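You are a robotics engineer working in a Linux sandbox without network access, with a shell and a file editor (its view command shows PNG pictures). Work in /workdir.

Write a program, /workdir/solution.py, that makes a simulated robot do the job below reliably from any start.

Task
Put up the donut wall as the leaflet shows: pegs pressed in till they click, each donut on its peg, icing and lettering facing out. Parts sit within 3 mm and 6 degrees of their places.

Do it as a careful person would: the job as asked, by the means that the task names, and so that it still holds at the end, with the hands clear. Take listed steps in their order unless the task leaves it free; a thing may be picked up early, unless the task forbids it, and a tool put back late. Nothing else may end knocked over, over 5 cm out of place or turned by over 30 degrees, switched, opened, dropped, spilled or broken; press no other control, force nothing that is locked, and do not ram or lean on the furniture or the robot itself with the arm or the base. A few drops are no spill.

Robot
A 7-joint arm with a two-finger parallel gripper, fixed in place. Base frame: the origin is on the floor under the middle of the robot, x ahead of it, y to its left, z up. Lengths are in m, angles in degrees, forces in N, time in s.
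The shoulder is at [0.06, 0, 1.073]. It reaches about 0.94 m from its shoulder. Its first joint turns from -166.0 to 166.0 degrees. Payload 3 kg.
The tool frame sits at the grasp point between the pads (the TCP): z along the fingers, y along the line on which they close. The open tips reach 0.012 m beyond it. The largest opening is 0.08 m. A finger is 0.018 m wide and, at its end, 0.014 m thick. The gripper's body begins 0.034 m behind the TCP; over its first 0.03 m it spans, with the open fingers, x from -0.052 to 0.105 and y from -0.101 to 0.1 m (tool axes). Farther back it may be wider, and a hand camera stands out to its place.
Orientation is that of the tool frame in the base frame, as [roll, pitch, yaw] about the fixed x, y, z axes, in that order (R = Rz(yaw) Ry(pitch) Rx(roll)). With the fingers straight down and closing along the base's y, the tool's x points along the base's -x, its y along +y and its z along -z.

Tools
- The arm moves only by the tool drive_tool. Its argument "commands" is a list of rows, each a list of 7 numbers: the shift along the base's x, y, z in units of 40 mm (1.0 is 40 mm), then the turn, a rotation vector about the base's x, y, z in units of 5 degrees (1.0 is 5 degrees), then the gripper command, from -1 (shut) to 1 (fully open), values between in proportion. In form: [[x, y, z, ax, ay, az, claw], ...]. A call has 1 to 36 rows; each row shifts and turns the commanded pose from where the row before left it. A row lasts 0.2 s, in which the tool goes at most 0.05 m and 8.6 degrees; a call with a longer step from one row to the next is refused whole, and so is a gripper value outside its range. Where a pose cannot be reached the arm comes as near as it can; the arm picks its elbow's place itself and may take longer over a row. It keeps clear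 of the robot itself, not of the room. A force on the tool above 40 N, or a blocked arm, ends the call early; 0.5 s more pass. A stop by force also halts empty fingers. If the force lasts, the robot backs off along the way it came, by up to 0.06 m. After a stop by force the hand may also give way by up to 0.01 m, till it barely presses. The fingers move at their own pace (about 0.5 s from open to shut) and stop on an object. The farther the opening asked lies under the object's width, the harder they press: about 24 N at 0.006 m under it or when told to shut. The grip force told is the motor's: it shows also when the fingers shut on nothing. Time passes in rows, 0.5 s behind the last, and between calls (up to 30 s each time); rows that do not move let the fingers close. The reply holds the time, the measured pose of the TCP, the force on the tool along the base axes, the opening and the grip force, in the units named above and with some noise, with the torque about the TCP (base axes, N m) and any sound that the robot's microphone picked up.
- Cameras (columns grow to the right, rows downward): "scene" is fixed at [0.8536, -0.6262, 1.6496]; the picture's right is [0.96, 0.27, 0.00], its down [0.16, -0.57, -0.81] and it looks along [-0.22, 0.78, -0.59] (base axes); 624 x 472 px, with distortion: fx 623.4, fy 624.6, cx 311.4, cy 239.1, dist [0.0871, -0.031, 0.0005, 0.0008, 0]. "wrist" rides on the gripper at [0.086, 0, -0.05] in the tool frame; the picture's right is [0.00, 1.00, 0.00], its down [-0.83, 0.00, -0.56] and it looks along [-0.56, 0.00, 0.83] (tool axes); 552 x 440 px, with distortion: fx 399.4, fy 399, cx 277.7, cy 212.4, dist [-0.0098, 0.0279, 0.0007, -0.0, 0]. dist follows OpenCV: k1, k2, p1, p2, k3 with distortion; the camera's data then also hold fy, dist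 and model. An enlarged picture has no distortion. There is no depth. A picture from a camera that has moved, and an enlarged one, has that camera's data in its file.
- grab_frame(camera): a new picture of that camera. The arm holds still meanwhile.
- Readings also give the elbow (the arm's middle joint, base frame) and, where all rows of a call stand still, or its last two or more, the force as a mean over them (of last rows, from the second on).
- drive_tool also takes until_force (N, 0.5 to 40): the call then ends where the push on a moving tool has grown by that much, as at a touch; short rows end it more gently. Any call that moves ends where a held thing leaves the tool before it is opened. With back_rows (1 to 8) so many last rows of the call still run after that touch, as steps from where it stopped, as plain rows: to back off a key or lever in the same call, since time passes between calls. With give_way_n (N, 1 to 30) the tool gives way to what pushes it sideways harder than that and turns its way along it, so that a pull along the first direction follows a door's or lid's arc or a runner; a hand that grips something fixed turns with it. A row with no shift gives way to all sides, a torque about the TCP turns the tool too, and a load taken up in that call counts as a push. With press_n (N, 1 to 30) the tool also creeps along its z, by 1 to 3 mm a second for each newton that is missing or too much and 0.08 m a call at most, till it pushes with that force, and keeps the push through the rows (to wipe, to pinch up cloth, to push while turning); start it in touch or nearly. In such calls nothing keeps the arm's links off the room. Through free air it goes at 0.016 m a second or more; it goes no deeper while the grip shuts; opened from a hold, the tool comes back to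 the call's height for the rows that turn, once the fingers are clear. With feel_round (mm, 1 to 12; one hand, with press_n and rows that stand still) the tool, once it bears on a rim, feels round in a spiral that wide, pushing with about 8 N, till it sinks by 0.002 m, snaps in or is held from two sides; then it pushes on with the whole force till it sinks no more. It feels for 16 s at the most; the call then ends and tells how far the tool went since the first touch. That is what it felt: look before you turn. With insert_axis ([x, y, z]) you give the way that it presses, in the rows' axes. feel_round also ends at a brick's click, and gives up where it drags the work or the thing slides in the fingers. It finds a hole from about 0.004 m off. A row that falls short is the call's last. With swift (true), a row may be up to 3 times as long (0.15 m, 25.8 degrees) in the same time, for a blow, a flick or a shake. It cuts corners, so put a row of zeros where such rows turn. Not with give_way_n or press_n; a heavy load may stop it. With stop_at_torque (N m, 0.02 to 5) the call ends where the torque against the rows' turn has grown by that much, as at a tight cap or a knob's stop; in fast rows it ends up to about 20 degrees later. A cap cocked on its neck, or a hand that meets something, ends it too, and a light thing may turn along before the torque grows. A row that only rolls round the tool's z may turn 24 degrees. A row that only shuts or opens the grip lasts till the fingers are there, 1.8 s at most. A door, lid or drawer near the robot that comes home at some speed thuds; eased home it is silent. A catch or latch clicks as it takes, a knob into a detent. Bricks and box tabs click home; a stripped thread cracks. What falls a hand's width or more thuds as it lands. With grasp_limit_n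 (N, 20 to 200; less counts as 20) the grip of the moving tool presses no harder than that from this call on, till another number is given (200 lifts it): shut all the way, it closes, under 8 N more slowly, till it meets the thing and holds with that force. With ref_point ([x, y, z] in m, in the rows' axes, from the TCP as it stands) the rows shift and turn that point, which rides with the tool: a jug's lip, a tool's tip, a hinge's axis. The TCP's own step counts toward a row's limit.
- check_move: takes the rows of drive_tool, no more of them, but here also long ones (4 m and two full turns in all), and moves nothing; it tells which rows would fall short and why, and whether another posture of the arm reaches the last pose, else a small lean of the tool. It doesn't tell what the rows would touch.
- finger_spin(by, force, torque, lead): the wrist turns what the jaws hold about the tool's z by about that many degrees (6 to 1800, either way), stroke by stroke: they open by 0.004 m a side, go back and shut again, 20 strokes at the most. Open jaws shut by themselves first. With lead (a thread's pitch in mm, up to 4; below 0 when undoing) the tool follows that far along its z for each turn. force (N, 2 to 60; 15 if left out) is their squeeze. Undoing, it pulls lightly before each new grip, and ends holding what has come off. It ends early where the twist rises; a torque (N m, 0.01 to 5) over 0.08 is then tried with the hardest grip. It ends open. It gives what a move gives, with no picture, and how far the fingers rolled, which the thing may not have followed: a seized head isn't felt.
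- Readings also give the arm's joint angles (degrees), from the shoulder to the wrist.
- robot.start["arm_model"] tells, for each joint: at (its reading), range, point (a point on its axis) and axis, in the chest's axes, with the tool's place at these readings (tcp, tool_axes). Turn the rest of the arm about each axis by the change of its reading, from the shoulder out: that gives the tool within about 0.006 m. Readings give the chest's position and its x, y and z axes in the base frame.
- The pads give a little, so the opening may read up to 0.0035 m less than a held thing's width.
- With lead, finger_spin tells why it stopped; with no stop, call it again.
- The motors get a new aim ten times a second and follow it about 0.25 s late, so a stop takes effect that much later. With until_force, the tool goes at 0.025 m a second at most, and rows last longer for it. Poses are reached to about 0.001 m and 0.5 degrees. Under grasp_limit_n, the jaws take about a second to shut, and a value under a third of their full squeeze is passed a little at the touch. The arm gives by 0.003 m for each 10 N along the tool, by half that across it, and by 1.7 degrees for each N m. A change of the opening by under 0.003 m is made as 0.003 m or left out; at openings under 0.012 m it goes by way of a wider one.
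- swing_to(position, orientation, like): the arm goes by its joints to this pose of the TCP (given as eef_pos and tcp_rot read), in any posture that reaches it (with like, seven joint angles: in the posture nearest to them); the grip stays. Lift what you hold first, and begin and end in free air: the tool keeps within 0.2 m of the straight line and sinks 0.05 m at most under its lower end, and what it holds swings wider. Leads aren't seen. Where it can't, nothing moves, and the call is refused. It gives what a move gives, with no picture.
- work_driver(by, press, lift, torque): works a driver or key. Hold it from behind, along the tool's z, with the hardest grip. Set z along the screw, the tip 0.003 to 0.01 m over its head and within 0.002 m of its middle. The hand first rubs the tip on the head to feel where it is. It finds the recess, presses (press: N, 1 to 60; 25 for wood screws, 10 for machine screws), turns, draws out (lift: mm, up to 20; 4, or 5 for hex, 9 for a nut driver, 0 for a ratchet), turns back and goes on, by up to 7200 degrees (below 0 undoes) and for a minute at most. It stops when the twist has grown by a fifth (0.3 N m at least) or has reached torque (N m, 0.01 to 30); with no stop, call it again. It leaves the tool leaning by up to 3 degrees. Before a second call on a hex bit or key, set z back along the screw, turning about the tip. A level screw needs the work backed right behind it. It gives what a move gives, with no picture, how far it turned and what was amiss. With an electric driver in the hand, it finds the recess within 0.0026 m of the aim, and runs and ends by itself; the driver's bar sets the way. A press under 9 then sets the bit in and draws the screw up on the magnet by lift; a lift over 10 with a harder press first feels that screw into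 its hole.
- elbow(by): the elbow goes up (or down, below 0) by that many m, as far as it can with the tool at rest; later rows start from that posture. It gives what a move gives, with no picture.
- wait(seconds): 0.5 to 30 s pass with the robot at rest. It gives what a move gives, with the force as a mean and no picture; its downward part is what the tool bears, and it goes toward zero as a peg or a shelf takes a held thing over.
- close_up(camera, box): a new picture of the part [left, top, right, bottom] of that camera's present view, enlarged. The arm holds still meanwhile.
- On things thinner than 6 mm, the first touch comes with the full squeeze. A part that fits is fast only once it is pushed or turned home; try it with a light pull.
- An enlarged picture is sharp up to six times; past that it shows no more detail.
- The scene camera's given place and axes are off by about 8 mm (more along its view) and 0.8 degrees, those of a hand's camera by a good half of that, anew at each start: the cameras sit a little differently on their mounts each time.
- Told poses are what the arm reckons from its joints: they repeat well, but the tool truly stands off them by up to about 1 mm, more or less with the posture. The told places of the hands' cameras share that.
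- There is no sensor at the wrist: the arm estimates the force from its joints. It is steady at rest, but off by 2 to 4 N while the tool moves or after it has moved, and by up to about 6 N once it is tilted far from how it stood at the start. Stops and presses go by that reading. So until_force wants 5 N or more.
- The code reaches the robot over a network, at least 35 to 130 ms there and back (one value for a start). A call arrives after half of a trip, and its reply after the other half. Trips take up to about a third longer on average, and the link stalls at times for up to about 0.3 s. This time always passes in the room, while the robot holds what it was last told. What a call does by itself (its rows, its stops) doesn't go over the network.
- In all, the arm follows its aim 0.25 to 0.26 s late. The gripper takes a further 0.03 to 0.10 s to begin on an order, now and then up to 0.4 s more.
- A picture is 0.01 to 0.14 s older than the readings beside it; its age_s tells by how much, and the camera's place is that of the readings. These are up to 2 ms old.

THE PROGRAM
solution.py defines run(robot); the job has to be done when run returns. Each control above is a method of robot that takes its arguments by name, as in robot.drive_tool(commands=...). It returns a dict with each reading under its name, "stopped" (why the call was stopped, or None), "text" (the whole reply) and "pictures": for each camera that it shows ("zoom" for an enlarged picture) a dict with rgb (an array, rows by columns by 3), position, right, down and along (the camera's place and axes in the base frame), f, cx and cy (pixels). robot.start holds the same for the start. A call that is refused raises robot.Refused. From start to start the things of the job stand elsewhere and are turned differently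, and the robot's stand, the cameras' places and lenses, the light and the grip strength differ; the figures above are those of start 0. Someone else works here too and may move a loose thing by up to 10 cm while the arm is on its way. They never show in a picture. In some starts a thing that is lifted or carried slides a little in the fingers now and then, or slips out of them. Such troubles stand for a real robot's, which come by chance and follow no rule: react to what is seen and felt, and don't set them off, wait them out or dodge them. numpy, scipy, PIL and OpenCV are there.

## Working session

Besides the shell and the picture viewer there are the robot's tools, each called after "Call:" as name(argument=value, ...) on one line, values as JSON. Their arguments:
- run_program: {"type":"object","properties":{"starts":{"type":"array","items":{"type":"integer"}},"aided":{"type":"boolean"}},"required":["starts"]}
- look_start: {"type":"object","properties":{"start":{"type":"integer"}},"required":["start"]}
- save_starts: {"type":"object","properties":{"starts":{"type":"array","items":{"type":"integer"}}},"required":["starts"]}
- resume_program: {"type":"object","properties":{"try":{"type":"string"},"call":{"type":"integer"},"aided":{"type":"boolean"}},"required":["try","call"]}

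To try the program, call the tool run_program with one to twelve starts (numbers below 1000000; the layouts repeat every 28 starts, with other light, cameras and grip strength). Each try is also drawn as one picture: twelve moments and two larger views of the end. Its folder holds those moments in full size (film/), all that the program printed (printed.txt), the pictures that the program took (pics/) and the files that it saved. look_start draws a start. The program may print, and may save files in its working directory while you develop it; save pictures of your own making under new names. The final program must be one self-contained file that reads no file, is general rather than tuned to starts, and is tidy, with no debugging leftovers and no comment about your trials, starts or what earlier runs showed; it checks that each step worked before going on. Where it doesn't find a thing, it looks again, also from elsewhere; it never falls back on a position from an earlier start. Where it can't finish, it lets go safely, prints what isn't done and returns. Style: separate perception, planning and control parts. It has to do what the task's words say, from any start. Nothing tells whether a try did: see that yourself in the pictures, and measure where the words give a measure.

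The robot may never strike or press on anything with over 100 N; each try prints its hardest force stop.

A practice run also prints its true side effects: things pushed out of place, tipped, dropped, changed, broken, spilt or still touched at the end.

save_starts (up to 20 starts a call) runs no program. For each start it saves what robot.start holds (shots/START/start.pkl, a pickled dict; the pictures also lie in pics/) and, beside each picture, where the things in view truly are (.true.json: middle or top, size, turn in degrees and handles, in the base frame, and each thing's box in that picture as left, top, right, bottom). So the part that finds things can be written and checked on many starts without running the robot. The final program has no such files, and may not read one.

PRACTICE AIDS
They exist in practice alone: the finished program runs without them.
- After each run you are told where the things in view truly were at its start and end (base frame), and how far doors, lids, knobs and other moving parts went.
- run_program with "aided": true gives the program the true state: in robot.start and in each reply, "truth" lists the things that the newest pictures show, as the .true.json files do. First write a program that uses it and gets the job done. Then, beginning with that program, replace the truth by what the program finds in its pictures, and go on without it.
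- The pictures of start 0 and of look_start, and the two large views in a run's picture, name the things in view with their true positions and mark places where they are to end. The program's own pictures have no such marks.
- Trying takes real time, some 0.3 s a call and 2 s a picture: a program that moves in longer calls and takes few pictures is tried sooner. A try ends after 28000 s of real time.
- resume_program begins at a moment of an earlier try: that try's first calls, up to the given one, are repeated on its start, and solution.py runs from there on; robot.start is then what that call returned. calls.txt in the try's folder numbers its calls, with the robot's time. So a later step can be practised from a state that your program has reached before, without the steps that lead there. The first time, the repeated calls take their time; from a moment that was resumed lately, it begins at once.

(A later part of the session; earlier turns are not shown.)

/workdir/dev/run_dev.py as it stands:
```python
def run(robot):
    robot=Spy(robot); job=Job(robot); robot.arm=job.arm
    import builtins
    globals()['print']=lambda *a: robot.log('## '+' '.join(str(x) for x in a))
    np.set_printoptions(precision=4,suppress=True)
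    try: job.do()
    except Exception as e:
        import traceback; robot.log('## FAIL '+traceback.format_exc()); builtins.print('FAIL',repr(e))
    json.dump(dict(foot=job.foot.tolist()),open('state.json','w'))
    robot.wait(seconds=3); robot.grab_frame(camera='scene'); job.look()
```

```bash
cd /workdir && ls && wc -l src/* && cat mk.sh && cat src/a_head.py
```

```text
dev
mk.sh
pics
runs
shots
solution.py
src
start0
   133 src/a_head.py
   318 src/b1_camera.py
   159 src/b2_things.py
   155 src/b3_small.py
    93 src/b4_wall.py
   259 src/c1_kin.py
    95 src/c2_grasps.py
   149 src/d1_arm.py
   141 src/d2_bench.py
   616 src/d3_job.py
  2118 total
cd /workdir; cat src/a_*.py src/b*.py src/c*.py src/d*.py dev/dbg.py dev/run_dev.py > solution.py; python -c "exec(open('solution.py').read())"
"""Puts up the donut wall: board into the foot, sign on its tab, six pegs, six donuts.

Poses are 4 x 4 matrices in the base frame; lengths are in m and angles in degrees, but for the
planner's joint vectors, which are in radians. The frames of the foot, the board and the sign have
their origin in the middle of the underside, x away from the onlooker, y to the left and z up.
A peg's frame lies in its shoulder and a donut's in its middle, with z out of the wall.
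"""
import collections
import contextlib
import copy
import itertools
import warnings

import cv2
import numpy as np
from scipy import ndimage
from scipy.spatial.transform import Rotation

# ------------------------------------------------------------------------------------------------
# The kit and the leaflet's plan
# ------------------------------------------------------------------------------------------------
TABLE_Z = 0.74
FOOT = np.array([0.140, 0.290, 0.032])
SLOT = np.array([0.0128, 0.261, 0.024])
SLOT_X = -0.004
BOARD = np.array([0.012, 0.260, 0.200])
TAB = np.array([0.010, 0.060, 0.016])
BOARD_HOLDER = np.array([0.080, 0.120, 0.035])
SIGN = np.array([0.020, 0.130, 0.042])
PEG_RADIUS, PEG_BODY, PEG_TENON = 0.006, 0.042, 0.009
PEG_HOLDER = np.array([0.084, 0.136, 0.016])
PEG_PITCH = 0.048
DONUT_RADIUS, DONUT_HOLE, DONUT_HEIGHT = 0.027, 0.0087, 0.020
DONUT_STANDOFF, DONUT_SAG = 0.0165, 0.0027
HOLE_RADIUS = 0.00425
HOLES = [(y, z) for z in (0.158, 0.082) for y in (0.085, 0.0, -0.085)]
PEG_ORDER = [0, 1, 2, 5, 4, 3]
ICINGS = ["pink", "brown", "white", "white", "pink", "brown"]

X, Y, Z = np.eye(3)


class Trouble(Exception):
    """A step did not work."""


# ------------------------------------------------------------------------------------------------
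# Geometry
# ------------------------------------------------------------------------------------------------
def unit(v):
    return v / np.maximum(np.linalg.norm(v, axis=-1, keepdims=True), 1e-12)


def pose(rotation=np.eye(3), position=(0, 0, 0)):
    result = np.eye(4)
    result[:3, :3], result[:3, 3] = rotation, position
    return result


def shift(*offset):
    return pose(position=offset if len(offset) == 3 else offset[0])


def turn(axis, degrees):
    return pose(cv2.Rodrigues(np.radians(degrees) * np.asarray(axis, float))[0])


def inverse(frame):
    return pose(frame[:3, :3].T, -frame[:3, :3].T @ frame[:3, 3])


def carry(frame, points):
    return np.asarray(points) @ frame[:3, :3].T + frame[:3, 3]


def place(frame):
    return frame[:3, 3]


def nudge(step):
    """The small motion that a shift (m) and a rotation vector (degrees) stand for."""
    return pose(cv2.Rodrigues(np.radians(np.asarray(step[3:6], float)))[0], step[:3])


def difference(start, end):
    """Shift and rotation vector (degrees) from one pose to another, in base axes."""
    rotation = Rotation.from_matrix(end[:3, :3] @ start[:3, :3].T)
    return place(end) - place(start), rotation.as_rotvec(degrees=True)


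def apart(first, second):
    """Distance and angle between two poses."""
    return tuple(np.linalg.norm(part) for part in difference(first, second))


def standing(x, y, yaw, z=TABLE_Z):
    return shift(x, y, z) @ turn(Z, yaw)


def heading(vector):
    return np.degrees(np.arctan2(vector[1], vector[0]))


def bearing(degrees):
    return np.array([np.cos(np.radians(degrees)), np.sin(np.radians(degrees)), 0.0])


def either_way(*values):
    return (0, *values, *(-value for value in values))


def along_axis(axis, position):
    """A pose whose z is the given axis."""
    axis = unit(axis)
    side = unit(np.cross(axis, X if abs(axis[0]) < 0.9 else Y))
    return pose(np.c_[np.cross(side, axis), side, axis], position)


def on_wall(board, index, standoff=0.0, sag=0.0):
    """The frame of a peg or donut this far out from a hole of the board; its x points up."""
    y, z = HOLES[index]
    return board @ pose(np.c_[Z, Y, -X], (-BOARD[0] / 2 - standoff, y, z - sag))


def donut_place(board, index):
    return on_wall(board, index, DONUT_STANDOFF, DONUT_SAG)


def lean_of(board):
    """How far the board leans back."""
    return -np.degrees(np.arcsin(board[2, 0]))
```

```bash
cd /workdir && cat src/d1_arm.py src/d2_bench.py
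```

```text
# ------------------------------------------------------------------------------------------------
# Control: the arm
# ------------------------------------------------------------------------------------------------
class Dropped(Trouble):
    """The held thing has left the fingers."""


# What the hand carries: its boxes and the direction to keep up, in the tool frame; a check that it
# is still there; and the tool's pose at which it was taken.
Load = collections.namedtuple("Load", "boxes up present origin", defaults=((), None, None, None))


class Arm:
    """Moves the robot and keeps track of its commanded pose, its grip and what it has heard."""

    def __init__(self, robot, room):
        self.robot, self.room = robot, room
        self.reading = robot.start
        self.aim = self.tool
        self.width, self.load = 0.08, Load()
        self.mount, self.gain = np.eye(4), np.ones(3)
        self.clicked = False
        self.random = np.random.default_rng(0)

    @property
    def tool(self):
        rotation = Rotation.from_euler("xyz", self.reading["tcp_rot"], degrees=True)
        return pose(rotation.as_matrix(), self.reading["eef_pos"])

    @property
    def joints(self):
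        return np.radians(self.reading["joint angles"])

    @property
    def opening(self):
        return self.reading["opening"]

    @property
    def squeeze(self):
        return self.reading["grip_force"]

    @property
    def alarmed(self):
        """Whether the last call was cut short since the grip went slack."""
        return "left the tool" in (self.reading["stopped"] or "")

    def _note(self, reading):
        self.reading = reading
        self.clicked |= any("heard" in line and ("snap" in line or "click" in line) for line in reading["text"].splitlines())
        if reading["stopped"]:
            self.aim = self.tool
        if self.load.present and (self.alarmed or self.opening < 0.005 or self.squeeze < 0.4) and not self.load.present():
            self.load = Load()
            raise Dropped("it slipped out of the fingers")

    def _drive(self, steps, **options):
        """Runs rows of (shift, rotation vector). Returns whether all of them ran."""
        claw = float(np.clip(self.width / 0.04 - 1, -1, 1))
        rows = [[*map(float, way / 0.04), *map(float, twist / 5), claw] for way, twist in steps]
        for first in range(0, len(rows), 36):
            self._note(self.robot.drive_tool(commands=rows[first:first + 36], **options))
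            if self.reading["stopped"]:
                return False
        return True

    def toward(self, goal, speed=0.15, **options):
        """Moves the commanded pose in a straight line to the goal. Returns whether it got there."""
        for _ in range(4):
            way, twist = difference(self.aim, goal)
            rows = max(np.linalg.norm(way) / (0.2 * speed), np.linalg.norm(twist) / min(7.0, 60 * speed))
            shares = np.ones(1 + int(rows)) if rows < 2 else np.r_[0.3, 0.7, np.ones(int(rows)), 0.6, 0.2]
            self.aim = goal
            if self._drive([(way * share, twist * share) for share in shares / shares.sum()], **options):
                return True
            if not self.alarmed:
                break
        return False

    def move(self, goal, speed=0.15):
        """A move through free air, which has to arrive."""
        self.toward(goal, speed)
        distance, angle = apart(self.tool, goal)
        if distance > 0.008 or angle > 4:
            self.aim = self.tool
            raise Trouble("the arm did not get to where it was sent")

    def arrive(self, goal, speed=0.08, point=(0, 0, 0)):
        """A move through free air that brings this point of the tool exactly to its place."""
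        self.move(goal, speed)
        for _ in range(2):
            miss = carry(goal, point) - carry(self.tool, point)
            if np.linalg.norm(miss) < 0.0007:
                break
            self.toward(shift(0.7 * miss) @ self.aim, speed)
        if apart(self.aim, self.tool)[0] > 0.002:
            self.aim = self.tool

    def press(self, newtons, axis, feel=None):
        """Pushes along the axis, if asked feeling round for a hole first."""
        options = {"feel_round": feel} if feel else {}
        self._drive([(np.zeros(3), np.zeros(3))] * 10, press_n=newtons, insert_axis=list(map(float, axis)), **options)
        self.aim = self.tool

    def grip(self, width):
        self.width = width
        self._drive([(np.zeros(3), np.zeros(3))])

    def rest(self, seconds):
        self._note(self.robot.wait(seconds=seconds))

    def _swing(self, joints, splits=2):
        tool = forward(joints)[0]
        with warnings.catch_warnings():
            warnings.simplefilter("ignore")
            angles = Rotation.from_matrix(tool[:3, :3]).as_euler("xyz", degrees=True)
        try:
            reading = self.robot.swing_to(position=place(tool).tolist(), orientation=angles.tolist(),
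                                          like=np.degrees(joints).tolist())
        except self.robot.Refused:
            return splits > 0 and self._swing((self.joints + joints) / 2, splits - 1) and self._swing(joints, splits - 1)
        self.aim = tool
        self._note(reading)
        return not reading["stopped"]

    def get_clear(self):
        """Draws the hand back along its fingers, or lifts it, if it is close to something."""
        tools = [self.tool, self.tool @ shift(0, 0, -0.06), shift(0, 0, 0.06) @ self.tool]
        here, back, up = self.room.hand_gap(tools, self.opening, self.load.boxes, but=["unseen"])
        if here < 0.008 and max(back, up) > here:
            self.toward(tools[1] if back > min(up, 0.008) else tools[2], 0.05, until_force=15)

    def travel(self, goal):
        """Goes to a posture by a route that keeps clear of the room."""
        for margin in (0.035, 0.025, 0.025, 0.025, 0.015, 0.015):
            route = self.room.route(self.joints, goal, (self.opening, self.load.boxes, self.load.up), margin, self.random)
            if route is None:
                self.get_clear()
                continue
            stops = [self.joints]
            for node in route:
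                stops += list(np.linspace(stops[-1], node, 2 + int(joint_distance(stops[-1], node) / 1.3))[1:])
            if all(self._swing(stop) for stop in stops[1:]):
                return
        raise Trouble("found no way for the arm")

    def look(self):
        return Picture(self.robot.grab_frame(camera="wrist")["pictures"]["wrist"], self.mount, self.gain, self.opening)


# ------------------------------------------------------------------------------------------------
# Control: looking and handling
# ------------------------------------------------------------------------------------------------
SURVEY = {"left": (-0.05, 0.30), "right": (-0.08, -0.27), "front": (-0.15, 0.0), "behind": (0.12, 0.16),
          "far left": (-0.08, 0.46), "far right": (-0.15, -0.40)}
SCREENS = ("foot", "board", "board holder", "leaflet", "letters", "hung sign", "hung donuts", "load")


class Bench:
    """The table and what is known to be on it; finds things, takes them and puts them down."""

    def __init__(self, robot):
        self.room = Room()
        self.arm = Arm(robot, self.room)
        self.table = None
        self.mishaps = []

    def look(self, but=()):
        """A picture in which the big things that are known, but for those named, count as hiding the view."""
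        picture = self.arm.look()
        things = {**self.room.things, "load": [box.moved(picture.tool) for box in self.arm.load.boxes]}
        return picture.behind([box for name in SCREENS if name not in but for box in things.get(name, [])], 0.003)

    def begin(self, options, suits=lambda option: True):
        """Goes to the beginning of the best option, and returns that option or None."""
        option = self.room.choose(options, self.arm.joints, suits)
        if option:
            self.arm.travel(option.joints)
        return option

    def view(self, target, azimuths, elevations, distance, but=()):
        """A picture of the target from the handiest of these directions, or None."""
        for further in (0, 0.06, 0.14):
            if self.begin(views(self.room, target, azimuths, elevations, distance + further)):
                return self.look(but)
        return None

    def close_views(self, target, distance, elevations=(62, 72, 50), but=()):
        """Pictures of the target, each from another side."""
        azimuths = heading(target - SHOULDER) + np.array([-45, 45, -20, 20, 0, -70, 70, -100, 100, -135, 135, 180])
        for _ in range(3):
            picture = len(azimuths) and self.view(target, azimuths, elevations, distance, but)
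            if not picture:
                return
            yield picture
            askew = np.abs(np.sin(np.radians(azimuths - heading(target - picture.eye))))
            azimuths = azimuths[np.argsort(-askew)][:np.sum(askew > 0.6)]

    def survey(self, first, but=(), everywhere=True):
        """Wide pictures of the table: of the parts named first, then of the others, then from other sides."""
        names = list(first) + [name for name in SURVEY if name not in first and everywhere]
        for side, distance in ((0, 0.52), (50, 0.42))[:1 + everywhere]:
            for name in names:
                target = carry(self.table, (*SURVEY[name], 0))
                azimuths = heading(target - SHOULDER) + np.array([side, -side, side + 25, -side - 25])
                picture = self.view(target, azimuths, (78, 70, 62, 54), distance, but)
                if picture:
                    yield picture

    def on_table(self, thing):
        x, y, _ = carry(inverse(self.table), place(thing))
        return -0.31 < x < 0.31 and -0.47 < y < 0.7

    def mishaps_at(self, thing):
        """How often something went wrong at the place of this thing."""
        return sum(apart(thing, other)[0] < 0.02 for other in self.mishaps)

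    def descend(self, tool, width):
        """Brings the open fingers round a thing; raises if they meet something on the way."""
        arm = self.arm
        arm.width = width
        arm.move(tool @ shift(0, 0, -0.03))
        if not arm.toward(tool, 0.05, until_force=9):
            arm.move(arm.tool @ shift(0, 0, -0.04))
            raise Trouble("the fingers met something")
        arm.arrive(tool)

    def hold(self, boxes, present, upright=False):
        """Notes that the things in these boxes are now in the hand."""
        back = inverse(self.arm.tool)
        self.arm.load = Load([box.moved(back) for box in boxes], back[:3, 2] if upright else None, present, self.arm.tool)

    def pinch(self, tool, width, thickness, boxes, upright=False):
        """Takes hold of a rigid thing of this thickness."""
        arm = self.arm
        self.descend(tool, width)
        arm.grip(0)
        if abs(arm.opening - thickness) > 0.004:
            self.let_go(width, 0.06)
            raise Trouble("the fingers missed their hold")
        self.hold(boxes, lambda: arm.opening > 0.005, upright)

    def let_go(self, width, back):
        """Opens the fingers and draws the hand back along them."""
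        self.arm.load = Load()
        self.arm.grip(width)
        self.arm.move(self.arm.aim @ shift(0, 0, -back))

    def set_down(self, tool):
        """Lowers the held thing from above this pose of the tool till it stands, and lets go of it."""
        self.arm.toward(shift(0, 0, -0.002) @ tool, 0.05, until_force=6)
        self.let_go(min(self.arm.opening + 0.022, 0.08), 0.06)

    def put_back(self):
        """Returns the held thing to where it was taken; failing that, sets it down where it is."""
        arm, origin = self.arm, self.arm.load.origin
        try:
            if self.begin([Option(0, [shift(0, 0, 0.05) @ origin, origin])]):
                arm.arrive(shift(0, 0, 0.03) @ origin)
        finally:
            if arm.load.boxes:
                self.set_down(shift(0, 0, (place(origin) - place(arm.tool))[2]) @ arm.tool)

    def free_places(self, hold, boxes, height):
        """The ways to set a thing down on bare table, with its origin at this height. Its boxes are in its own frame."""
        picture = next(self.survey(["front"]), None)
        if not picture:
            raise Trouble("found no view of the table")
        clearance = clearance_in(picture)
        boxes = boxes + [box.moved(hold) for box in finger_boxes(0.07)[::3]]
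        outline = np.concatenate([box.filled(0.012) for box in boxes])
        options = []
        for spot in carry(self.table, grid(np.r_[-0.26:-0.1:0.02], np.r_[-0.42:0.36:0.02], [height])):
            for yaw in range(0, 360, 20) if clearance(spot) > 0.03 else ():
                thing = shift(spot) @ turn(Z, yaw)
                space = clearance(carry(thing, outline)).min()
                if space > 0.012:
                    cost = 40 * max(0.035 - space, 0) + 3 * abs(np.linalg.norm((spot - SHOULDER)[:2]) - 0.52)
                    options.append(Option(cost, [shift(0, 0, 0.06) @ thing @ hold, thing @ hold], thing))
        options = sorted(options, key=lambda option: option.cost)[:300]
        return [option for option in options
                if self.room.hand_gap(option.tools, 0.07, but=("table", "unseen")).min() > 0.015]

    def put_down(self, option):
        """Sets the held thing down in one of the free places."""
        if not self.begin([option]):
            raise Trouble("found no way to put a thing down")
        self.arm.move(shift(0, 0, 0.025) @ option.tools[1])
        self.set_down(option.tools[1])
```

```bash
cd /workdir && sed -n 1,330p src/d3_job.py
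```

```text
# ------------------------------------------------------------------------------------------------
# Control: the job
# ------------------------------------------------------------------------------------------------
WALL = ("board", "foot")


class Job(Bench):
    """The leaflet's steps. Each raises Trouble if it did not work, and can then be tried again."""

    def __init__(self, robot):
        super().__init__(robot)
        self.foot = self.board = self.sign = self.peg_holder = None
        self.standing_pegs, self.loose_donuts = [], []
        self.board_up = self.sign_up = False
        self.pegs_in, self.donuts_on = set(), set()
        self.hole_offsets, self.flaws = [], []

    @property
    def seat(self):
        """Where the board stands in the foot."""
        return self.foot @ shift(SLOT_X, 0, FOOT[2] - SLOT[2])

    @property
    def ahead(self):
        return heading(self.foot[:, 0])

    # The foot ------------------------------------------------------------------------------------
    def find_the_foot(self):
        arm = self.arm
        arm.move(shift(0, 0, max(1.15 - place(arm.tool)[2], 0)) @ arm.tool)
        for distance, azimuth in itertools.product((0.62, 0.48), (40, 5, 75, -25, 105, -55)):
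            picture = self.view(SHOULDER * (1, 1, 0) + distance * bearing(azimuth) + TABLE_Z * Z, [azimuth], [74, 66], 0.58,
                                but=["foot"])
            foot = picture and find_foot(picture)
            if foot is not None:
                self.note_foot(foot)
                if self.table is None:
                    self.table, arm.gain = self.foot, white_balance([picture], foot)
                    self.room.furnish(self.table)
                return
        raise Trouble("the marble foot was not found")

    def note_foot(self, foot):
        self.foot = standing(*place(foot)[:2], heading(foot[:, 0]))
        self.room.things["foot"] = [Box.on(self.foot, FOOT)]

    def calibrate_camera(self):
        pictures = []
        for azimuths, elevations, distance, roll in CALIBRATION_VIEWS:
            options = [Option(0.2 * (i + j) + 0.01 * abs(twist),
                              [viewpoint(carry(self.foot, FOOT[2] * Z), self.ahead + azimuth, elevation, distance, roll + twist)])
                       for i, azimuth in enumerate(azimuths) for j, elevation in enumerate(elevations) for twist in either_way(30)]
            if self.begin([option for option in options if self.room.hand_gap(option.tools, 0.08)[0] > 0.02]):
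                pictures.append(self.look(but=["foot"]))
        foot, mount, support = calibrate(pictures, self.foot) if len(pictures) > 2 else (None, None, 0)
        if support < 0.75:
            self.find_the_foot()
            raise Trouble("the camera could not be calibrated on the foot")
        self.arm.mount, self.arm.gain = mount, white_balance(pictures, foot)
        self.note_foot(foot)

    # The board -----------------------------------------------------------------------------------
    def find_the_board(self):
        for picture in self.survey(["left"], but=["board", "board holder"]):
            board = find_board(picture)
            if board is not None:
                self.note_board(board)
                self.room.expect_unseen(0.06)
                return
        raise Trouble("the board was not found")

    def note_board(self, board):
        self.board = board
        self.room.things["board"] = board_boxes(board)
        if apart(board, self.seat)[0] > 0.05:
            self.room.things["board holder"] = [Box.on(board @ shift(0, 0, -0.008), BOARD_HOLDER)]

    def see_board(self):
        """Measures the board from close by, wherever it stands."""
        picture = self.view(carry(self.board, 0.12 * Z), heading(self.board[:, 0]) + np.array(either_way(25, 45)), (50, 60),
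                            0.36, but=[*WALL, "board holder"])
        at_foot = apart(self.board, self.seat)[0] < 0.05
        board = picture and (fit_board(picture, self.board) if at_foot else find_board(picture))
        if board is None:
            self.find_the_board()
            raise Trouble("the board is not where it was")
        self.note_board(board)

    def board_ways(self, hold):
        """The options for bringing the board so held into the slot, by either corner."""
        return [Option(0, [self.seat @ stage @ hold for stage in [shift(0, 0, 0.03) @ corner_first(side)[0], np.eye(4)]], side)
                for side in (1, -1)]

    def take_board(self):
        arm, later = self.arm, self.room.supposing(board=[])
        option = self.begin(grasps(self.room, self.board, BOARD_HOLDS, 0.05, 0.06, 0.05),
                            lambda option: later.choose(self.board_ways(option.hold), None))
        if not option:
            raise Trouble("the board is out of reach")
        self.look()  # DEV
        self.pinch(option.tools[1], 0.05, BOARD[0], board_boxes(self.board), upright=True)
        hold = inverse(self.board) @ arm.tool
        self.room.things["board"] = []
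        arm.move(shift(0, 0, 0.05) @ arm.aim, speed=0.08)
        return hold

    def slot_board(self, hold, side):
        """Lowers the held board into the slot. Returns how far it stays above its seat."""
        arm = self.arm
        stages = [self.seat @ stage @ hold for stage in corner_first(side)]
        arm.arrive(stages[0])
        if all(arm.toward(stage, 0.02, until_force=14) for stage in stages[1:]):
            arm.toward(shift(0, 0, -0.005) @ self.seat @ hold, 0.02, until_force=8)
        print("board miss", (place(inverse(self.seat) @ arm.tool @ inverse(hold)) * 1000).round(1))  # DEV
        return place(inverse(self.seat) @ arm.tool @ inverse(hold))[2]

    def board_seated(self):
        way, twist = difference(np.eye(4), inverse(self.seat) @ self.board)
        print("board seen", (way * 1000).round(1), twist.round(1))  # DEV
        return np.linalg.norm(way[:2]) < 0.008 and way[2] < 0.004 and abs(twist[0]) < 1.2

    def put_up_board(self):
        arm = self.arm
        self.note_board(self.board)
        self.see_board()
        if not self.board_seated():
            hold, tried = self.take_board(), []
            for _ in range(4):
                option = self.begin([way._replace(cost=5 * tried.count(way.hold)) for way in self.board_ways(hold)])
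                if not option:
                    raise Trouble("the slot is out of reach")
                if not shows_foot(self.look(but=["foot"]), self.foot):
                    self.put_back()
                    self.note_board(self.board)
                    self.find_the_foot()
                    self.calibrate_camera()
                    raise Trouble("the foot is not where it was")
                if self.slot_board(hold, option.hold) < 0.017:
                    break
                tried.append(option.hold)
                arm.move(shift(0, 0, 0.05) @ arm.tool, speed=0.08)
            else:
                raise Trouble("the board did not go into the slot")
            self.note_board(arm.tool @ inverse(hold))
            self.let_go(0.05, 0.06)
            self.see_board()
            if not self.board_seated():
                raise Trouble("the board is not down in the slot")
        self.board_up = True
        self.note_wall(self.seat)

    # The wall as it stands -----------------------------------------------------------------------
    def note_wall(self, board):
        """Takes over how the seated board leans, and enters what is on it."""
        self.board = self.seat @ turn(Y, np.clip(lean_of(board), -ROCK, ROCK))
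        self.room.things.update({
            "board": board_boxes(self.board),
            "hung sign": [Box.on(self.board @ shift(0, 0, BOARD[2]), SIGN)] * self.sign_up,
            "hung pegs": [peg_box(on_wall(self.board, index)) for index in self.pegs_in],
            "hung donuts": [box for index in self.donuts_on for box in donut_boxes(donut_place(self.board, index))]})

    def see_wall(self, picture):
        """The board's pose as this picture has it."""
        board = fit_wall(picture, self.board, set(range(len(HOLES))) - self.pegs_in, self.pegs_in - self.donuts_on)
        if board is None:
            raise Trouble("the board is not where it was")
        print("wall", (place(inverse(self.seat) @ board) * 1000).round(1), difference(np.eye(4), inverse(self.seat) @ board)[1].round(1))  # DEV
        self.note_wall(board)
        return board

    def wall_views(self, sides):
        """Pictures of the wall from the front and so far to the sides, in all of which the board is at self.board."""
        pictures, boards = [], []
        for side in sides:
            picture = self.view(carry(self.seat, (-0.02, 0, 0.135)), self.ahead + side + np.array(either_way(10, 20)),
                                (45, 53, 61), 0.32, but=[*WALL, "hung sign", "hung donuts"])
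            if picture:
                boards.append(self.see_wall(picture.behind(self.room.things["hung sign"] + self.room.things["hung donuts"])))
                pictures.append(picture)
        if not pictures:
            raise Trouble("found no view of the wall")
        self.note_wall(self.seat @ turn(Y, np.mean([lean_of(board) for board in boards])))
        return [aligned(picture, board, self.board) for picture, board in zip(pictures, boards)]

    def for_the_hand(self, board):
        """Where the hand finds the board that the camera shows at this pose, going by the pegs that went in."""
        return board @ shift(0, *np.median(self.hole_offsets + [(0, 0.0012)], 0))

    # The sign ------------------------------------------------------------------------------------
    def find_the_sign(self, everywhere=True):
        """Finds the sign and which way it faces. Returns whether that worked."""
        for sign in itertools.chain([self.sign], map(find_sign, self.survey(["left", "behind", "front"], everywhere=everywhere))):
            if sign is None or not self.on_table(sign):
                continue
            self.note_sign(sign)
            across = heading(sign[:, 0]) + (180 if sign[:2, 0] @ (place(sign) - SHOULDER)[:2] < 0 else 0)
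            for sides in ([0, 180, 30, -30, 150, -150], [180, 45, -45, 135, -135]):
                picture = self.view(carry(sign, 0.02 * Z), across + np.array(sides), (55, 65, 42), 0.22)
                for close in (find_sign(picture), fit_sign(picture, sign)) if picture else ():
                    facing = None if close is None else lettering(picture, close)
                    if facing is not None:
                        self.note_sign(facing)
                        return True
        self.note_sign(None)
        return False

    def note_sign(self, sign):
        self.sign = sign
        self.room.things["sign"] = [] if sign is None else [Box.on(sign, SIGN)]

    def sign_way(self, hold):
        return [Option(0, [self.seat @ shift(0, 0, BOARD[2] + rise) @ hold for rise in (0.04, 0)])]

    def sign_grasp(self, room, sign):
        """The grasp that takes the sign from this pose straight to its tab, or None."""
        return room.choose(grasps(room, sign, SIGN_HOLDS, 0.05, 0.06, 0.05), self.arm.joints,
                           lambda option: room.choose(self.sign_way(option.hold), None))

    def take_sign(self, option, width):
        """Returns the hold in which the sign ends up."""
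        arm = self.arm
        arm.travel(option.joints)
        sign = fit_sign(self.look(), self.sign, [0.003, 0.003, 0, 0, 0, 1], 0.005)
        if sign is None:
            raise Trouble("the sign is not where it was")
        tool = sign @ option.hold
        sign = pinched(sign, tool)
        self.pinch(tool, width, SIGN[0], [Box.on(sign, SIGN)], upright=True)
        hold = inverse(sign) @ arm.tool
        self.room.things["sign"] = []
        arm.move(shift(0, 0, 0.05) @ arm.aim, speed=0.1)
        return hold

    def fetch_sign(self):
        """Brings the sign to a handier spot, if it can be reached at all."""
        for width, back in ((0.075, 0.06), (0.07, 0.05), (0.062, 0.04)):
            option = self.room.choose(grasps(self.room, self.sign, SIGN_FETCHES, width, back, 0.05), self.arm.joints)
            if option:
                hold = inverse(pinched(np.eye(4), option.hold)) @ option.hold
                later = self.room.supposing(board=board_boxes(self.seat), sign=[])
                spot = self.room.choose(self.free_places(hold, [Box.on(np.eye(4), SIGN)], 0), option.joints,
                                        lambda spot: self.sign_grasp(later, spot.hold))
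                if not spot:
                    raise Trouble("found no free place for the sign")
                self.take_sign(option, width)
                self.put_down(spot)
                self.note_sign(spot.hold)
                return

    def ready_sign(self):
        """Fetches the sign beforehand if the board, once it is up, would be in the way."""
        if self.find_the_sign(everywhere=False) and not self.sign_grasp(self.room.supposing(board=board_boxes(self.seat)), self.sign):
            self.fetch_sign()

    def sign_error(self, pictures):
        """How far the sign is off its place on the tab, or None if it is not there."""
        home = self.board @ shift(0, 0, BOARD[2])
        sign = fit_hung_sign(pictures, home)
        print("sign seen", sign is not None and [part.round(4) for part in difference(np.eye(4), inverse(home) @ sign)])  # DEV
        return None if sign is None else apart(sign, home)

    def put_up_sign(self):
        arm = self.arm
        if not self.find_the_sign():
            raise Trouble("the sign was not found")
        option = self.sign_grasp(self.room, self.sign)
        if not option:
            self.fetch_sign()
            raise Trouble("the sign is out of reach")
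        hold = self.take_sign(option, 0.05)
        option = self.begin(self.sign_way(hold))
        if not option:
            raise Trouble("the tab is out of reach")
        picture = self.look(but=["load"])  # DEV
        held = fit_sign(picture, picture.tool @ inverse(hold), [0, 0.004, 0.004, 6, 0, 0], 0.006)  # DEV
        print("sign in hand", held is not None and [part.round(4) for part in difference(np.eye(4), hold @ inverse(picture.tool) @ held)])  # DEV
        seated = option.tools[1]
        arm.arrive(shift(0, 0, TAB[2] + 0.005) @ seated)
        arm.toward(shift(0, 0, -0.004) @ seated, 0.02, until_force=7)
        for feel in (3, 6):
            print("sign miss", (difference(seated, arm.tool)[0] * 1000).round(1))  # DEV
            if difference(seated, arm.tool)[0][2] > 0.006:
                arm.press(8, -Z, feel)
        if difference(seated, arm.tool)[0][2] > 0.008:
            arm.move(shift(0, 0, 0.03) @ arm.tool, speed=0.05)
            raise Trouble("the sign did not go onto the tab")
        self.sign_up = True
        self.note_sign(None)
        self.note_wall(self.board)
        self.let_go(0.05, 0.06)
        self.sign_error(self.wall_views([0]))

    # The pegs ------------------------------------------------------------------------------------
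    def find_the_pegs(self):
        for holder in itertools.chain([self.peg_holder], map(find_peg_holder, self.survey(["left", "front"]))):
            if holder is None or not self.on_table(holder):
                continue
            for picture in itertools.islice(self.close_views(carry(holder, 0.03 * Z), 0.25), 2):
                close = find_peg_holder(picture)
                if close is not None:
                    seats = [close @ shift(seat) for seat in PEG_SEATS]
                    self.peg_holder = close
                    self.note_pegs([seat for seat in seats if shows_peg(picture, seat) is not False])
                    self.room.expect_unseen(0.022)
                    return
        raise Trouble("the pegs were not found")

    def note_pegs(self, pegs):
        self.standing_pegs = pegs
        self.room.things["pegs"] = [Box.on(self.peg_holder, PEG_HOLDER)] + [peg_box(peg) for peg in pegs]

    def take_peg(self):
        """Returns the hold, and the pegs that are left. Till they are noted again, none counts as known."""
        arm = self.arm
        if not self.standing_pegs:
            self.find_the_pegs()
        options = []
        for peg in self.standing_pegs:
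            rank = 8 * carry(inverse(self.foot), place(peg))[1] + 3 * self.mishaps_at(peg)
            options += [option._replace(cost=option.cost + rank, hold=(peg, option.hold))
                        for option in grasps(self.room, peg, PEG_HOLDS, 0.03, 0.055, 0.03)]
        option = self.begin(options)
        if not option:
            raise Trouble("no peg is within reach")
        (guess, hold), pegs, self.standing_pegs = option.hold, self.standing_pegs, []
        self.mishaps.append(guess)
        peg = fit_peg(self.look(), guess, 0.003, 0)
        if peg is None:
```

```bash
cd /workdir && sed -n 330,616p src/d3_job.py
```

```text
        if peg is None:
            raise Trouble("the peg is not where it was")
        self.pinch(peg @ hold, 0.03, 2 * PEG_RADIUS, [peg_box(peg)])
        hold = upright_hold(inverse(peg) @ arm.tool)
        arm.move(shift(0, 0, 0.02) @ arm.aim, speed=0.04)
        arm.move(shift(0, 0, 0.055) @ arm.aim)
        return hold, [other for other in pegs if other is not guess]

    def push_home(self, hole, hold, feel):
        """Presses the held peg into the hole. Returns whether it is fast; if not, it is out again."""
        arm, axis = self.arm, -hole[:3, 2]
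        near, touching = (hole @ shift(0, 0, PEG_TENON + gap) @ hold for gap in (0.008, 0))
        arm.arrive(near, point=place(inverse(hold)))
        arm.clicked = False
        arm.toward(touching, 0.02)
        arm.press(8, axis, feel)
        for newtons in (10, 13):
            if not arm.clicked:
                arm.press(newtons, axis)
        print("peg", arm.clicked, (place(inverse(hole) @ arm.tool @ inverse(hold)) * 1000).round(1))  # DEV
        if arm.clicked:
            return True
        home = carry(inverse(hole), place(arm.tool @ inverse(hold)))[2] < 0
        if home:
            arm.toward(shift(-0.004 * axis) @ arm.tool, 0.02)
        return not arm.toward(near, 0.02, until_force=6 if home else 14) and home

    def press_peg(self, index):
        arm = self.arm
        hold, others = self.take_peg()
        option = self.begin([Option(0, [on_wall(self.seat, index, out) @ hold for out in (0.06, 0)])])
        if not option:
            raise Trouble("the hole is out of reach")
        for feel in (3, 5, 7):
            picture = self.look(but=[*WALL, "load"])  # DEV
            held = fit_peg(picture, picture.tool @ inverse(hold), 0.002, 0)  # DEV
            print("peg in hand", held is not None and (place(hold @ inverse(picture.tool) @ held) * 1000).round(1))  # DEV
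            board = self.see_wall(picture.behind([box.moved(picture.tool) for box in arm.load.boxes]))
            hole = pose(on_wall(self.seat @ turn(Y, ROCK / 2), index)[:3, :3], place(on_wall(self.for_the_hand(board), index)))
            if self.push_home(hole, hold, feel):
                break
            arm.move(option.tools[0])
        else:
            raise Trouble("the peg did not click in")
        self.hole_offsets.append(carry(inverse(board), place(arm.tool @ inverse(hold)))[1:] - HOLES[index])
        self.pegs_in.add(index)
        self.note_pegs(others)
        self.note_wall(self.board)
        arm.toward(shift(0.002 * hole[:3, 2]) @ arm.tool, 0.02)
        self.let_go(0.03, 0.08)

    # The donuts ----------------------------------------------------------------------------------
    def note_donuts(self, donuts):
        self.loose_donuts = donuts
        self.room.things["donuts"] = [box for _, donut in donuts for box in donut_boxes(donut)]

    def see_donuts(self, picture):
        """Takes in the loose donuts that the picture shows, and forgets those that it shows to be gone."""
        def gone(colour, donut):
            return picture.shows(carry(donut, grid([-0.03, 0.03], [-0.03, 0.03], [0]))).all() and face_of(picture, donut) != colour

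        seen = [(colour, donut) for colour, donut in find_donuts(picture) if self.on_table(donut)]
        self.note_donuts(seen + [(colour, donut) for colour, donut in self.loose_donuts
                                 if all(apart(donut, other)[0] > 0.035 for _, other in seen) and not gone(colour, donut)])
        return seen

    def other_donuts(self, donut):
        return [(colour, other) for colour, other in self.loose_donuts if apart(other, donut)[0] > 0.02]

    def find_a_donut(self, colour):
        """A loose donut of this colour as two close pictures show it, and one of the pictures."""
        surveys = self.survey(["right", "front"])
        for _ in range(24):
            known = [donut for icing, donut in self.loose_donuts if icing == colour]
            if not known:
                picture = next(surveys, None)
                if picture is None:
                    break
                self.see_donuts(picture)
                continue
            guess, pictures = min(known, key=lambda donut: apart(donut, shift(SHOULDER))[0] + self.mishaps_at(donut)), []
            for picture in itertools.islice(self.close_views(place(guess), 0.16, (48, 58, 38, 68)), 2):
                near = [donut for icing, donut in self.see_donuts(picture) if icing == colour and apart(donut, guess)[0] < 0.012]
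                if not near:
                    break
                pictures.append(picture)
                guess = near[0]
            else:
                donut, support = fit_donut(pictures, guess, colour) if pictures else (guess, 0)
                if support > 0.4:
                    return along_axis(Z if donut[2, 2] > np.cos(np.radians(4.5)) else donut[:3, 2], place(donut)), pictures[0]
                self.note_donuts(self.other_donuts(guess))
        raise Trouble(f"no {colour} donut was found")

    def donut_grasps(self, donut, picture):
        """Grasps of the donut; those that bring a fingertip down on the slate cost more."""
        others = [box for _, other in self.other_donuts(donut) for box in donut_boxes(other)]
        options = []
        for option in grasps(self.room.supposing(donuts=others), donut, DONUT_HOLDS, 0.07, 0.06, 0.06):
            tips = carry(option.tools[1], grid([-0.011, 0, 0.011], [-0.052, -0.04, -0.03, 0.03, 0.04, 0.052], [0.012]))
            low = tips[:, 2].min() < TABLE_Z + 0.008 and donut[2, 2] > 0.999
            options.append(option._replace(cost=option.cost + 12 * low * slate_share(picture, tips)))
        return options

    def clasp(self, donut, tool, width):
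        """Takes gentle hold of a donut. Returns a function that tells the hold from a picture, or None if it is lost."""
        arm = self.arm
        self.descend(tool, width)
        arm.grip(0.058)
        arm.grip(0.0465)
        if arm.squeeze < 1:
            arm.grip(0.0433)
        print("clasp", arm.opening, arm.squeeze)  # DEV
        if arm.squeeze < 0.7:
            self.let_go(width, 0.06)
            raise Trouble("the fingers missed the donut")
        hold, first = upright_hold(inverse(donut) @ arm.tool), arm.look()

        def hold_in(picture):
            motion = slid(first, picture, hold)
            return None if motion is None else inverse(motion) @ hold

        self.hold(donut_boxes(donut), lambda: hold_in(arm.look()) is not None)
        return hold_in

    def take_donut(self, colour, donut, option):
        arm = self.arm
        arm.travel(option.joints)
        self.mishaps.append(donut)
        picture = self.look()
        again, support = fit_donut([picture], donut, colour)
        if support < 0.4 or apart(again, donut)[0] > 0.005 or face_of(picture, again) != colour:
            self.see_donuts(picture)
            raise Trouble("the donut is not where it was")
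        hold_in = self.clasp(donut, option.tools[1], 0.07)
        self.note_donuts(self.other_donuts(donut))
        arm.move(shift(0, 0, 0.06) @ arm.aim, speed=0.1)
        return hold_in

    def donut_way(self, index, hold):
        tools = [on_wall(self.board, index, out) @ hold for out in (0.085, DONUT_STANDOFF)]
        return [Option(0, tools)] if self.room.hand_gap(tools, 0.064, but=["hung donuts"]).min() > 0.002 else []

    def release_donut(self, peg, hold, hold_in):
        """Brings the held donut, which is round the peg or before it, to its place, and lets go of it there."""
        arm = self.arm
        arm.load = arm.load._replace(present=None)
        for _ in range(2):
            arm.arrive(peg @ shift(0, 0, DONUT_STANDOFF) @ hold, 0.04, place(inverse(hold)))
            now = hold_in(arm.look())
            if now is None or apart(inverse(now), inverse(hold))[0] < 0.001:
                break
            hold = now
        self.let_go(0.064, 0.08)

    def hang_donut(self, index):
        arm, colour = self.arm, ICINGS[index]
        donut, picture = self.find_a_donut(colour)
        options = self.donut_grasps(donut, picture)
        option = self.room.choose(options, arm.joints,
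                                  lambda option: self.room.choose(self.donut_way(index, upright_hold(option.hold)), None))
        if not option:
            self.mishaps.append(donut)
            option = self.room.choose(options, arm.joints)
            spot = option and self.room.choose(self.free_places(option.hold, donut_boxes(np.eye(4)), 0.0125), option.joints)
            if spot:
                self.take_donut(colour, donut, option)
                self.put_down(spot)
                self.note_donuts(self.loose_donuts + [(colour, spot.hold)])
            raise Trouble("the donut is out of reach")
        hold_in = self.take_donut(colour, donut, option)
        if not self.begin(self.donut_way(index, upright_hold(option.hold))):
            raise Trouble("the peg is out of reach")
        picture = self.look(but=[*WALL, "load"])
        hold = hold_in(picture)
        if hold is None:
            self.look()  # DEV
            arm.load = Load()
            raise Dropped("the donut has left the fingers")
        picture = picture.behind([box.moved(picture.tool) for box in arm.load.boxes])
        board = self.see_wall(picture)
        seen = fit_peg(picture, on_wall(board, index), 0, 3)  # DEV
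        print("target peg", seen is not None and difference(np.eye(4), inverse(on_wall(board, index)) @ seen)[1].round(1))  # DEV
        peg = on_wall(self.for_the_hand(board), index)
        arm.arrive(peg @ shift(0, 0, 0.058) @ hold, point=place(inverse(hold)))
        self.release_donut(peg, hold, hold_in)
        if face_of(self.look(but=WALL), donut_place(board, index)) != colour:
            if fit_hung_donut(self.wall_views([-30, 30]), self.board, index) is None:
                raise Dropped("the donut did not stay on its peg")
        self.donuts_on.add(index)
        self.note_wall(self.board)

    # Truing up -----------------------------------------------------------------------------------
    def move_donut(self, index, donut):
        """Takes hold of a hung donut again and brings it to its place."""
        room = self.room.supposing(**{"hung donuts": [box for other in self.donuts_on - {index}
                                                      for box in donut_boxes(donut_place(self.board, other))]})
        holds = [(cost, hold) for cost, hold in DONUT_HOLDS if hold[0, 0] > 0 and abs(hold[0, 1]) < 0.01]
        offset = inverse(on_wall(self.board, index)) @ donut
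        offset = pose(turn(X, difference(np.eye(4), offset)[1][0])[:3, :3], (-DONUT_SAG, 0, offset[2, 3]))
        option = self.begin(grasps(room, on_wall(self.board, index) @ offset, holds, 0.066, 0.07, 0))
        if not option:
            raise Trouble("the hung donut is out of reach")
        peg = on_wall(self.for_the_hand(self.see_wall(self.look(but=WALL))), index)
        hold_in = self.clasp(peg @ offset, peg @ offset @ option.hold, 0.066)
        self.arm.load = Load()
        self.arm.arrive(peg @ shift(DONUT_SAG, 0, 0) @ offset @ option.hold, 0.02)
        self.release_donut(peg, option.hold, hold_in)

    def right_board(self):
        """Pushes the board upright by the end of its top middle peg."""
        arm = self.arm
        tools = [[on_wall(self.for_the_hand(self.seat), 1, PEG_BODY + 0.012 + out) @ downward((0, 0, 0), 0) @ turn(Y, tilt)
                  for out in (0.05, 0.014, -0.002)] for tilt in either_way(15)]
        option = self.begin([Option(rank, way) for rank, way in enumerate(tools)])
        if not option:
            raise Trouble("the board is out of reach")
        arm.grip(0)
        arm.arrive(option.tools[1])
        arm.toward(option.tools[2], 0.01, until_force=9)
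        arm.move(option.tools[0], speed=0.05)
        arm.grip(0.05)

    def inspect(self, allowed):
        """Measures the wall and notes its flaws. Returns the donuts that are further off than allowed."""
        pictures, astray, self.flaws = self.wall_views([-30, 30, 0]), {}, []
        if self.sign_up and self.sign_error(pictures) is None:
            self.flaws.append("the sign is not seen on its tab")
        for index in sorted(self.donuts_on):
            donut = fit_hung_donut(pictures, self.board, index)
            if donut is None:
                print("donut", index, "not seen")  # DEV
                if all(face_of(picture, donut_place(self.board, index)) != ICINGS[index] for picture in pictures):
                    self.donuts_on.remove(index)
                continue
            way, twist = difference(np.eye(4), inverse(donut_place(self.board, index)) @ donut)
            print("donut", index, (way * 1000).round(1), twist.round(1))  # DEV
            if abs(way[2]) > allowed or abs(twist[0]) > 3.5:
                astray[index] = donut
            if abs(way[2]) > 0.003 or abs(twist[0]) > 6:
                self.flaws.append(f"donut {index + 1} is off its place")
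        print("lean", round(lean_of(self.board), 2))  # DEV
        self.note_wall(self.board)
        return astray

    # The whole -----------------------------------------------------------------------------------
    def attempt(self, step, *arguments, tries=6):
        """Tries a step till it works. Returns whether it did."""
        for _ in range(tries):
            try:
                step(*arguments)
                return True
            except Trouble as trouble:
                print(f"{step.__name__}: {trouble}")
                if isinstance(trouble, Dropped):
                    self.arm.rest(2)
                    self.arm.robot.grab_frame(camera="scene")  # DEV
                    self.look()  # DEV
            if self.arm.load.boxes:
                with contextlib.suppress(Trouble):
                    self.put_back()
        return False

    def true_up(self):
        for allowed in (0.0012, 0.0018, 0.0024, 1):
            for index in sorted(self.pegs_in - self.donuts_on):
                self.attempt(self.hang_donut, index)
            hung = len(self.donuts_on)
            astray = self.inspect(allowed)
            if allowed == 1 or not astray and len(self.donuts_on) == hung:
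                break
            for index, donut in astray.items():
                self.attempt(self.move_donut, index, donut, tries=1)
        if lean_of(self.board) < -0.9 and 1 in self.pegs_in:
            self.attempt(self.right_board, tries=2)
            self.inspect(1)

    def do(self):
        if not all(self.attempt(step) for step in (self.find_the_foot, self.find_the_board, self.calibrate_camera)):
            return
        self.attempt(self.ready_sign, tries=3)
        if not self.attempt(self.put_up_board):
            return
        self.attempt(self.put_up_sign)
        for index in PEG_ORDER:
            self.attempt(self.press_peg, index)
        self.attempt(self.true_up, tries=2)
```

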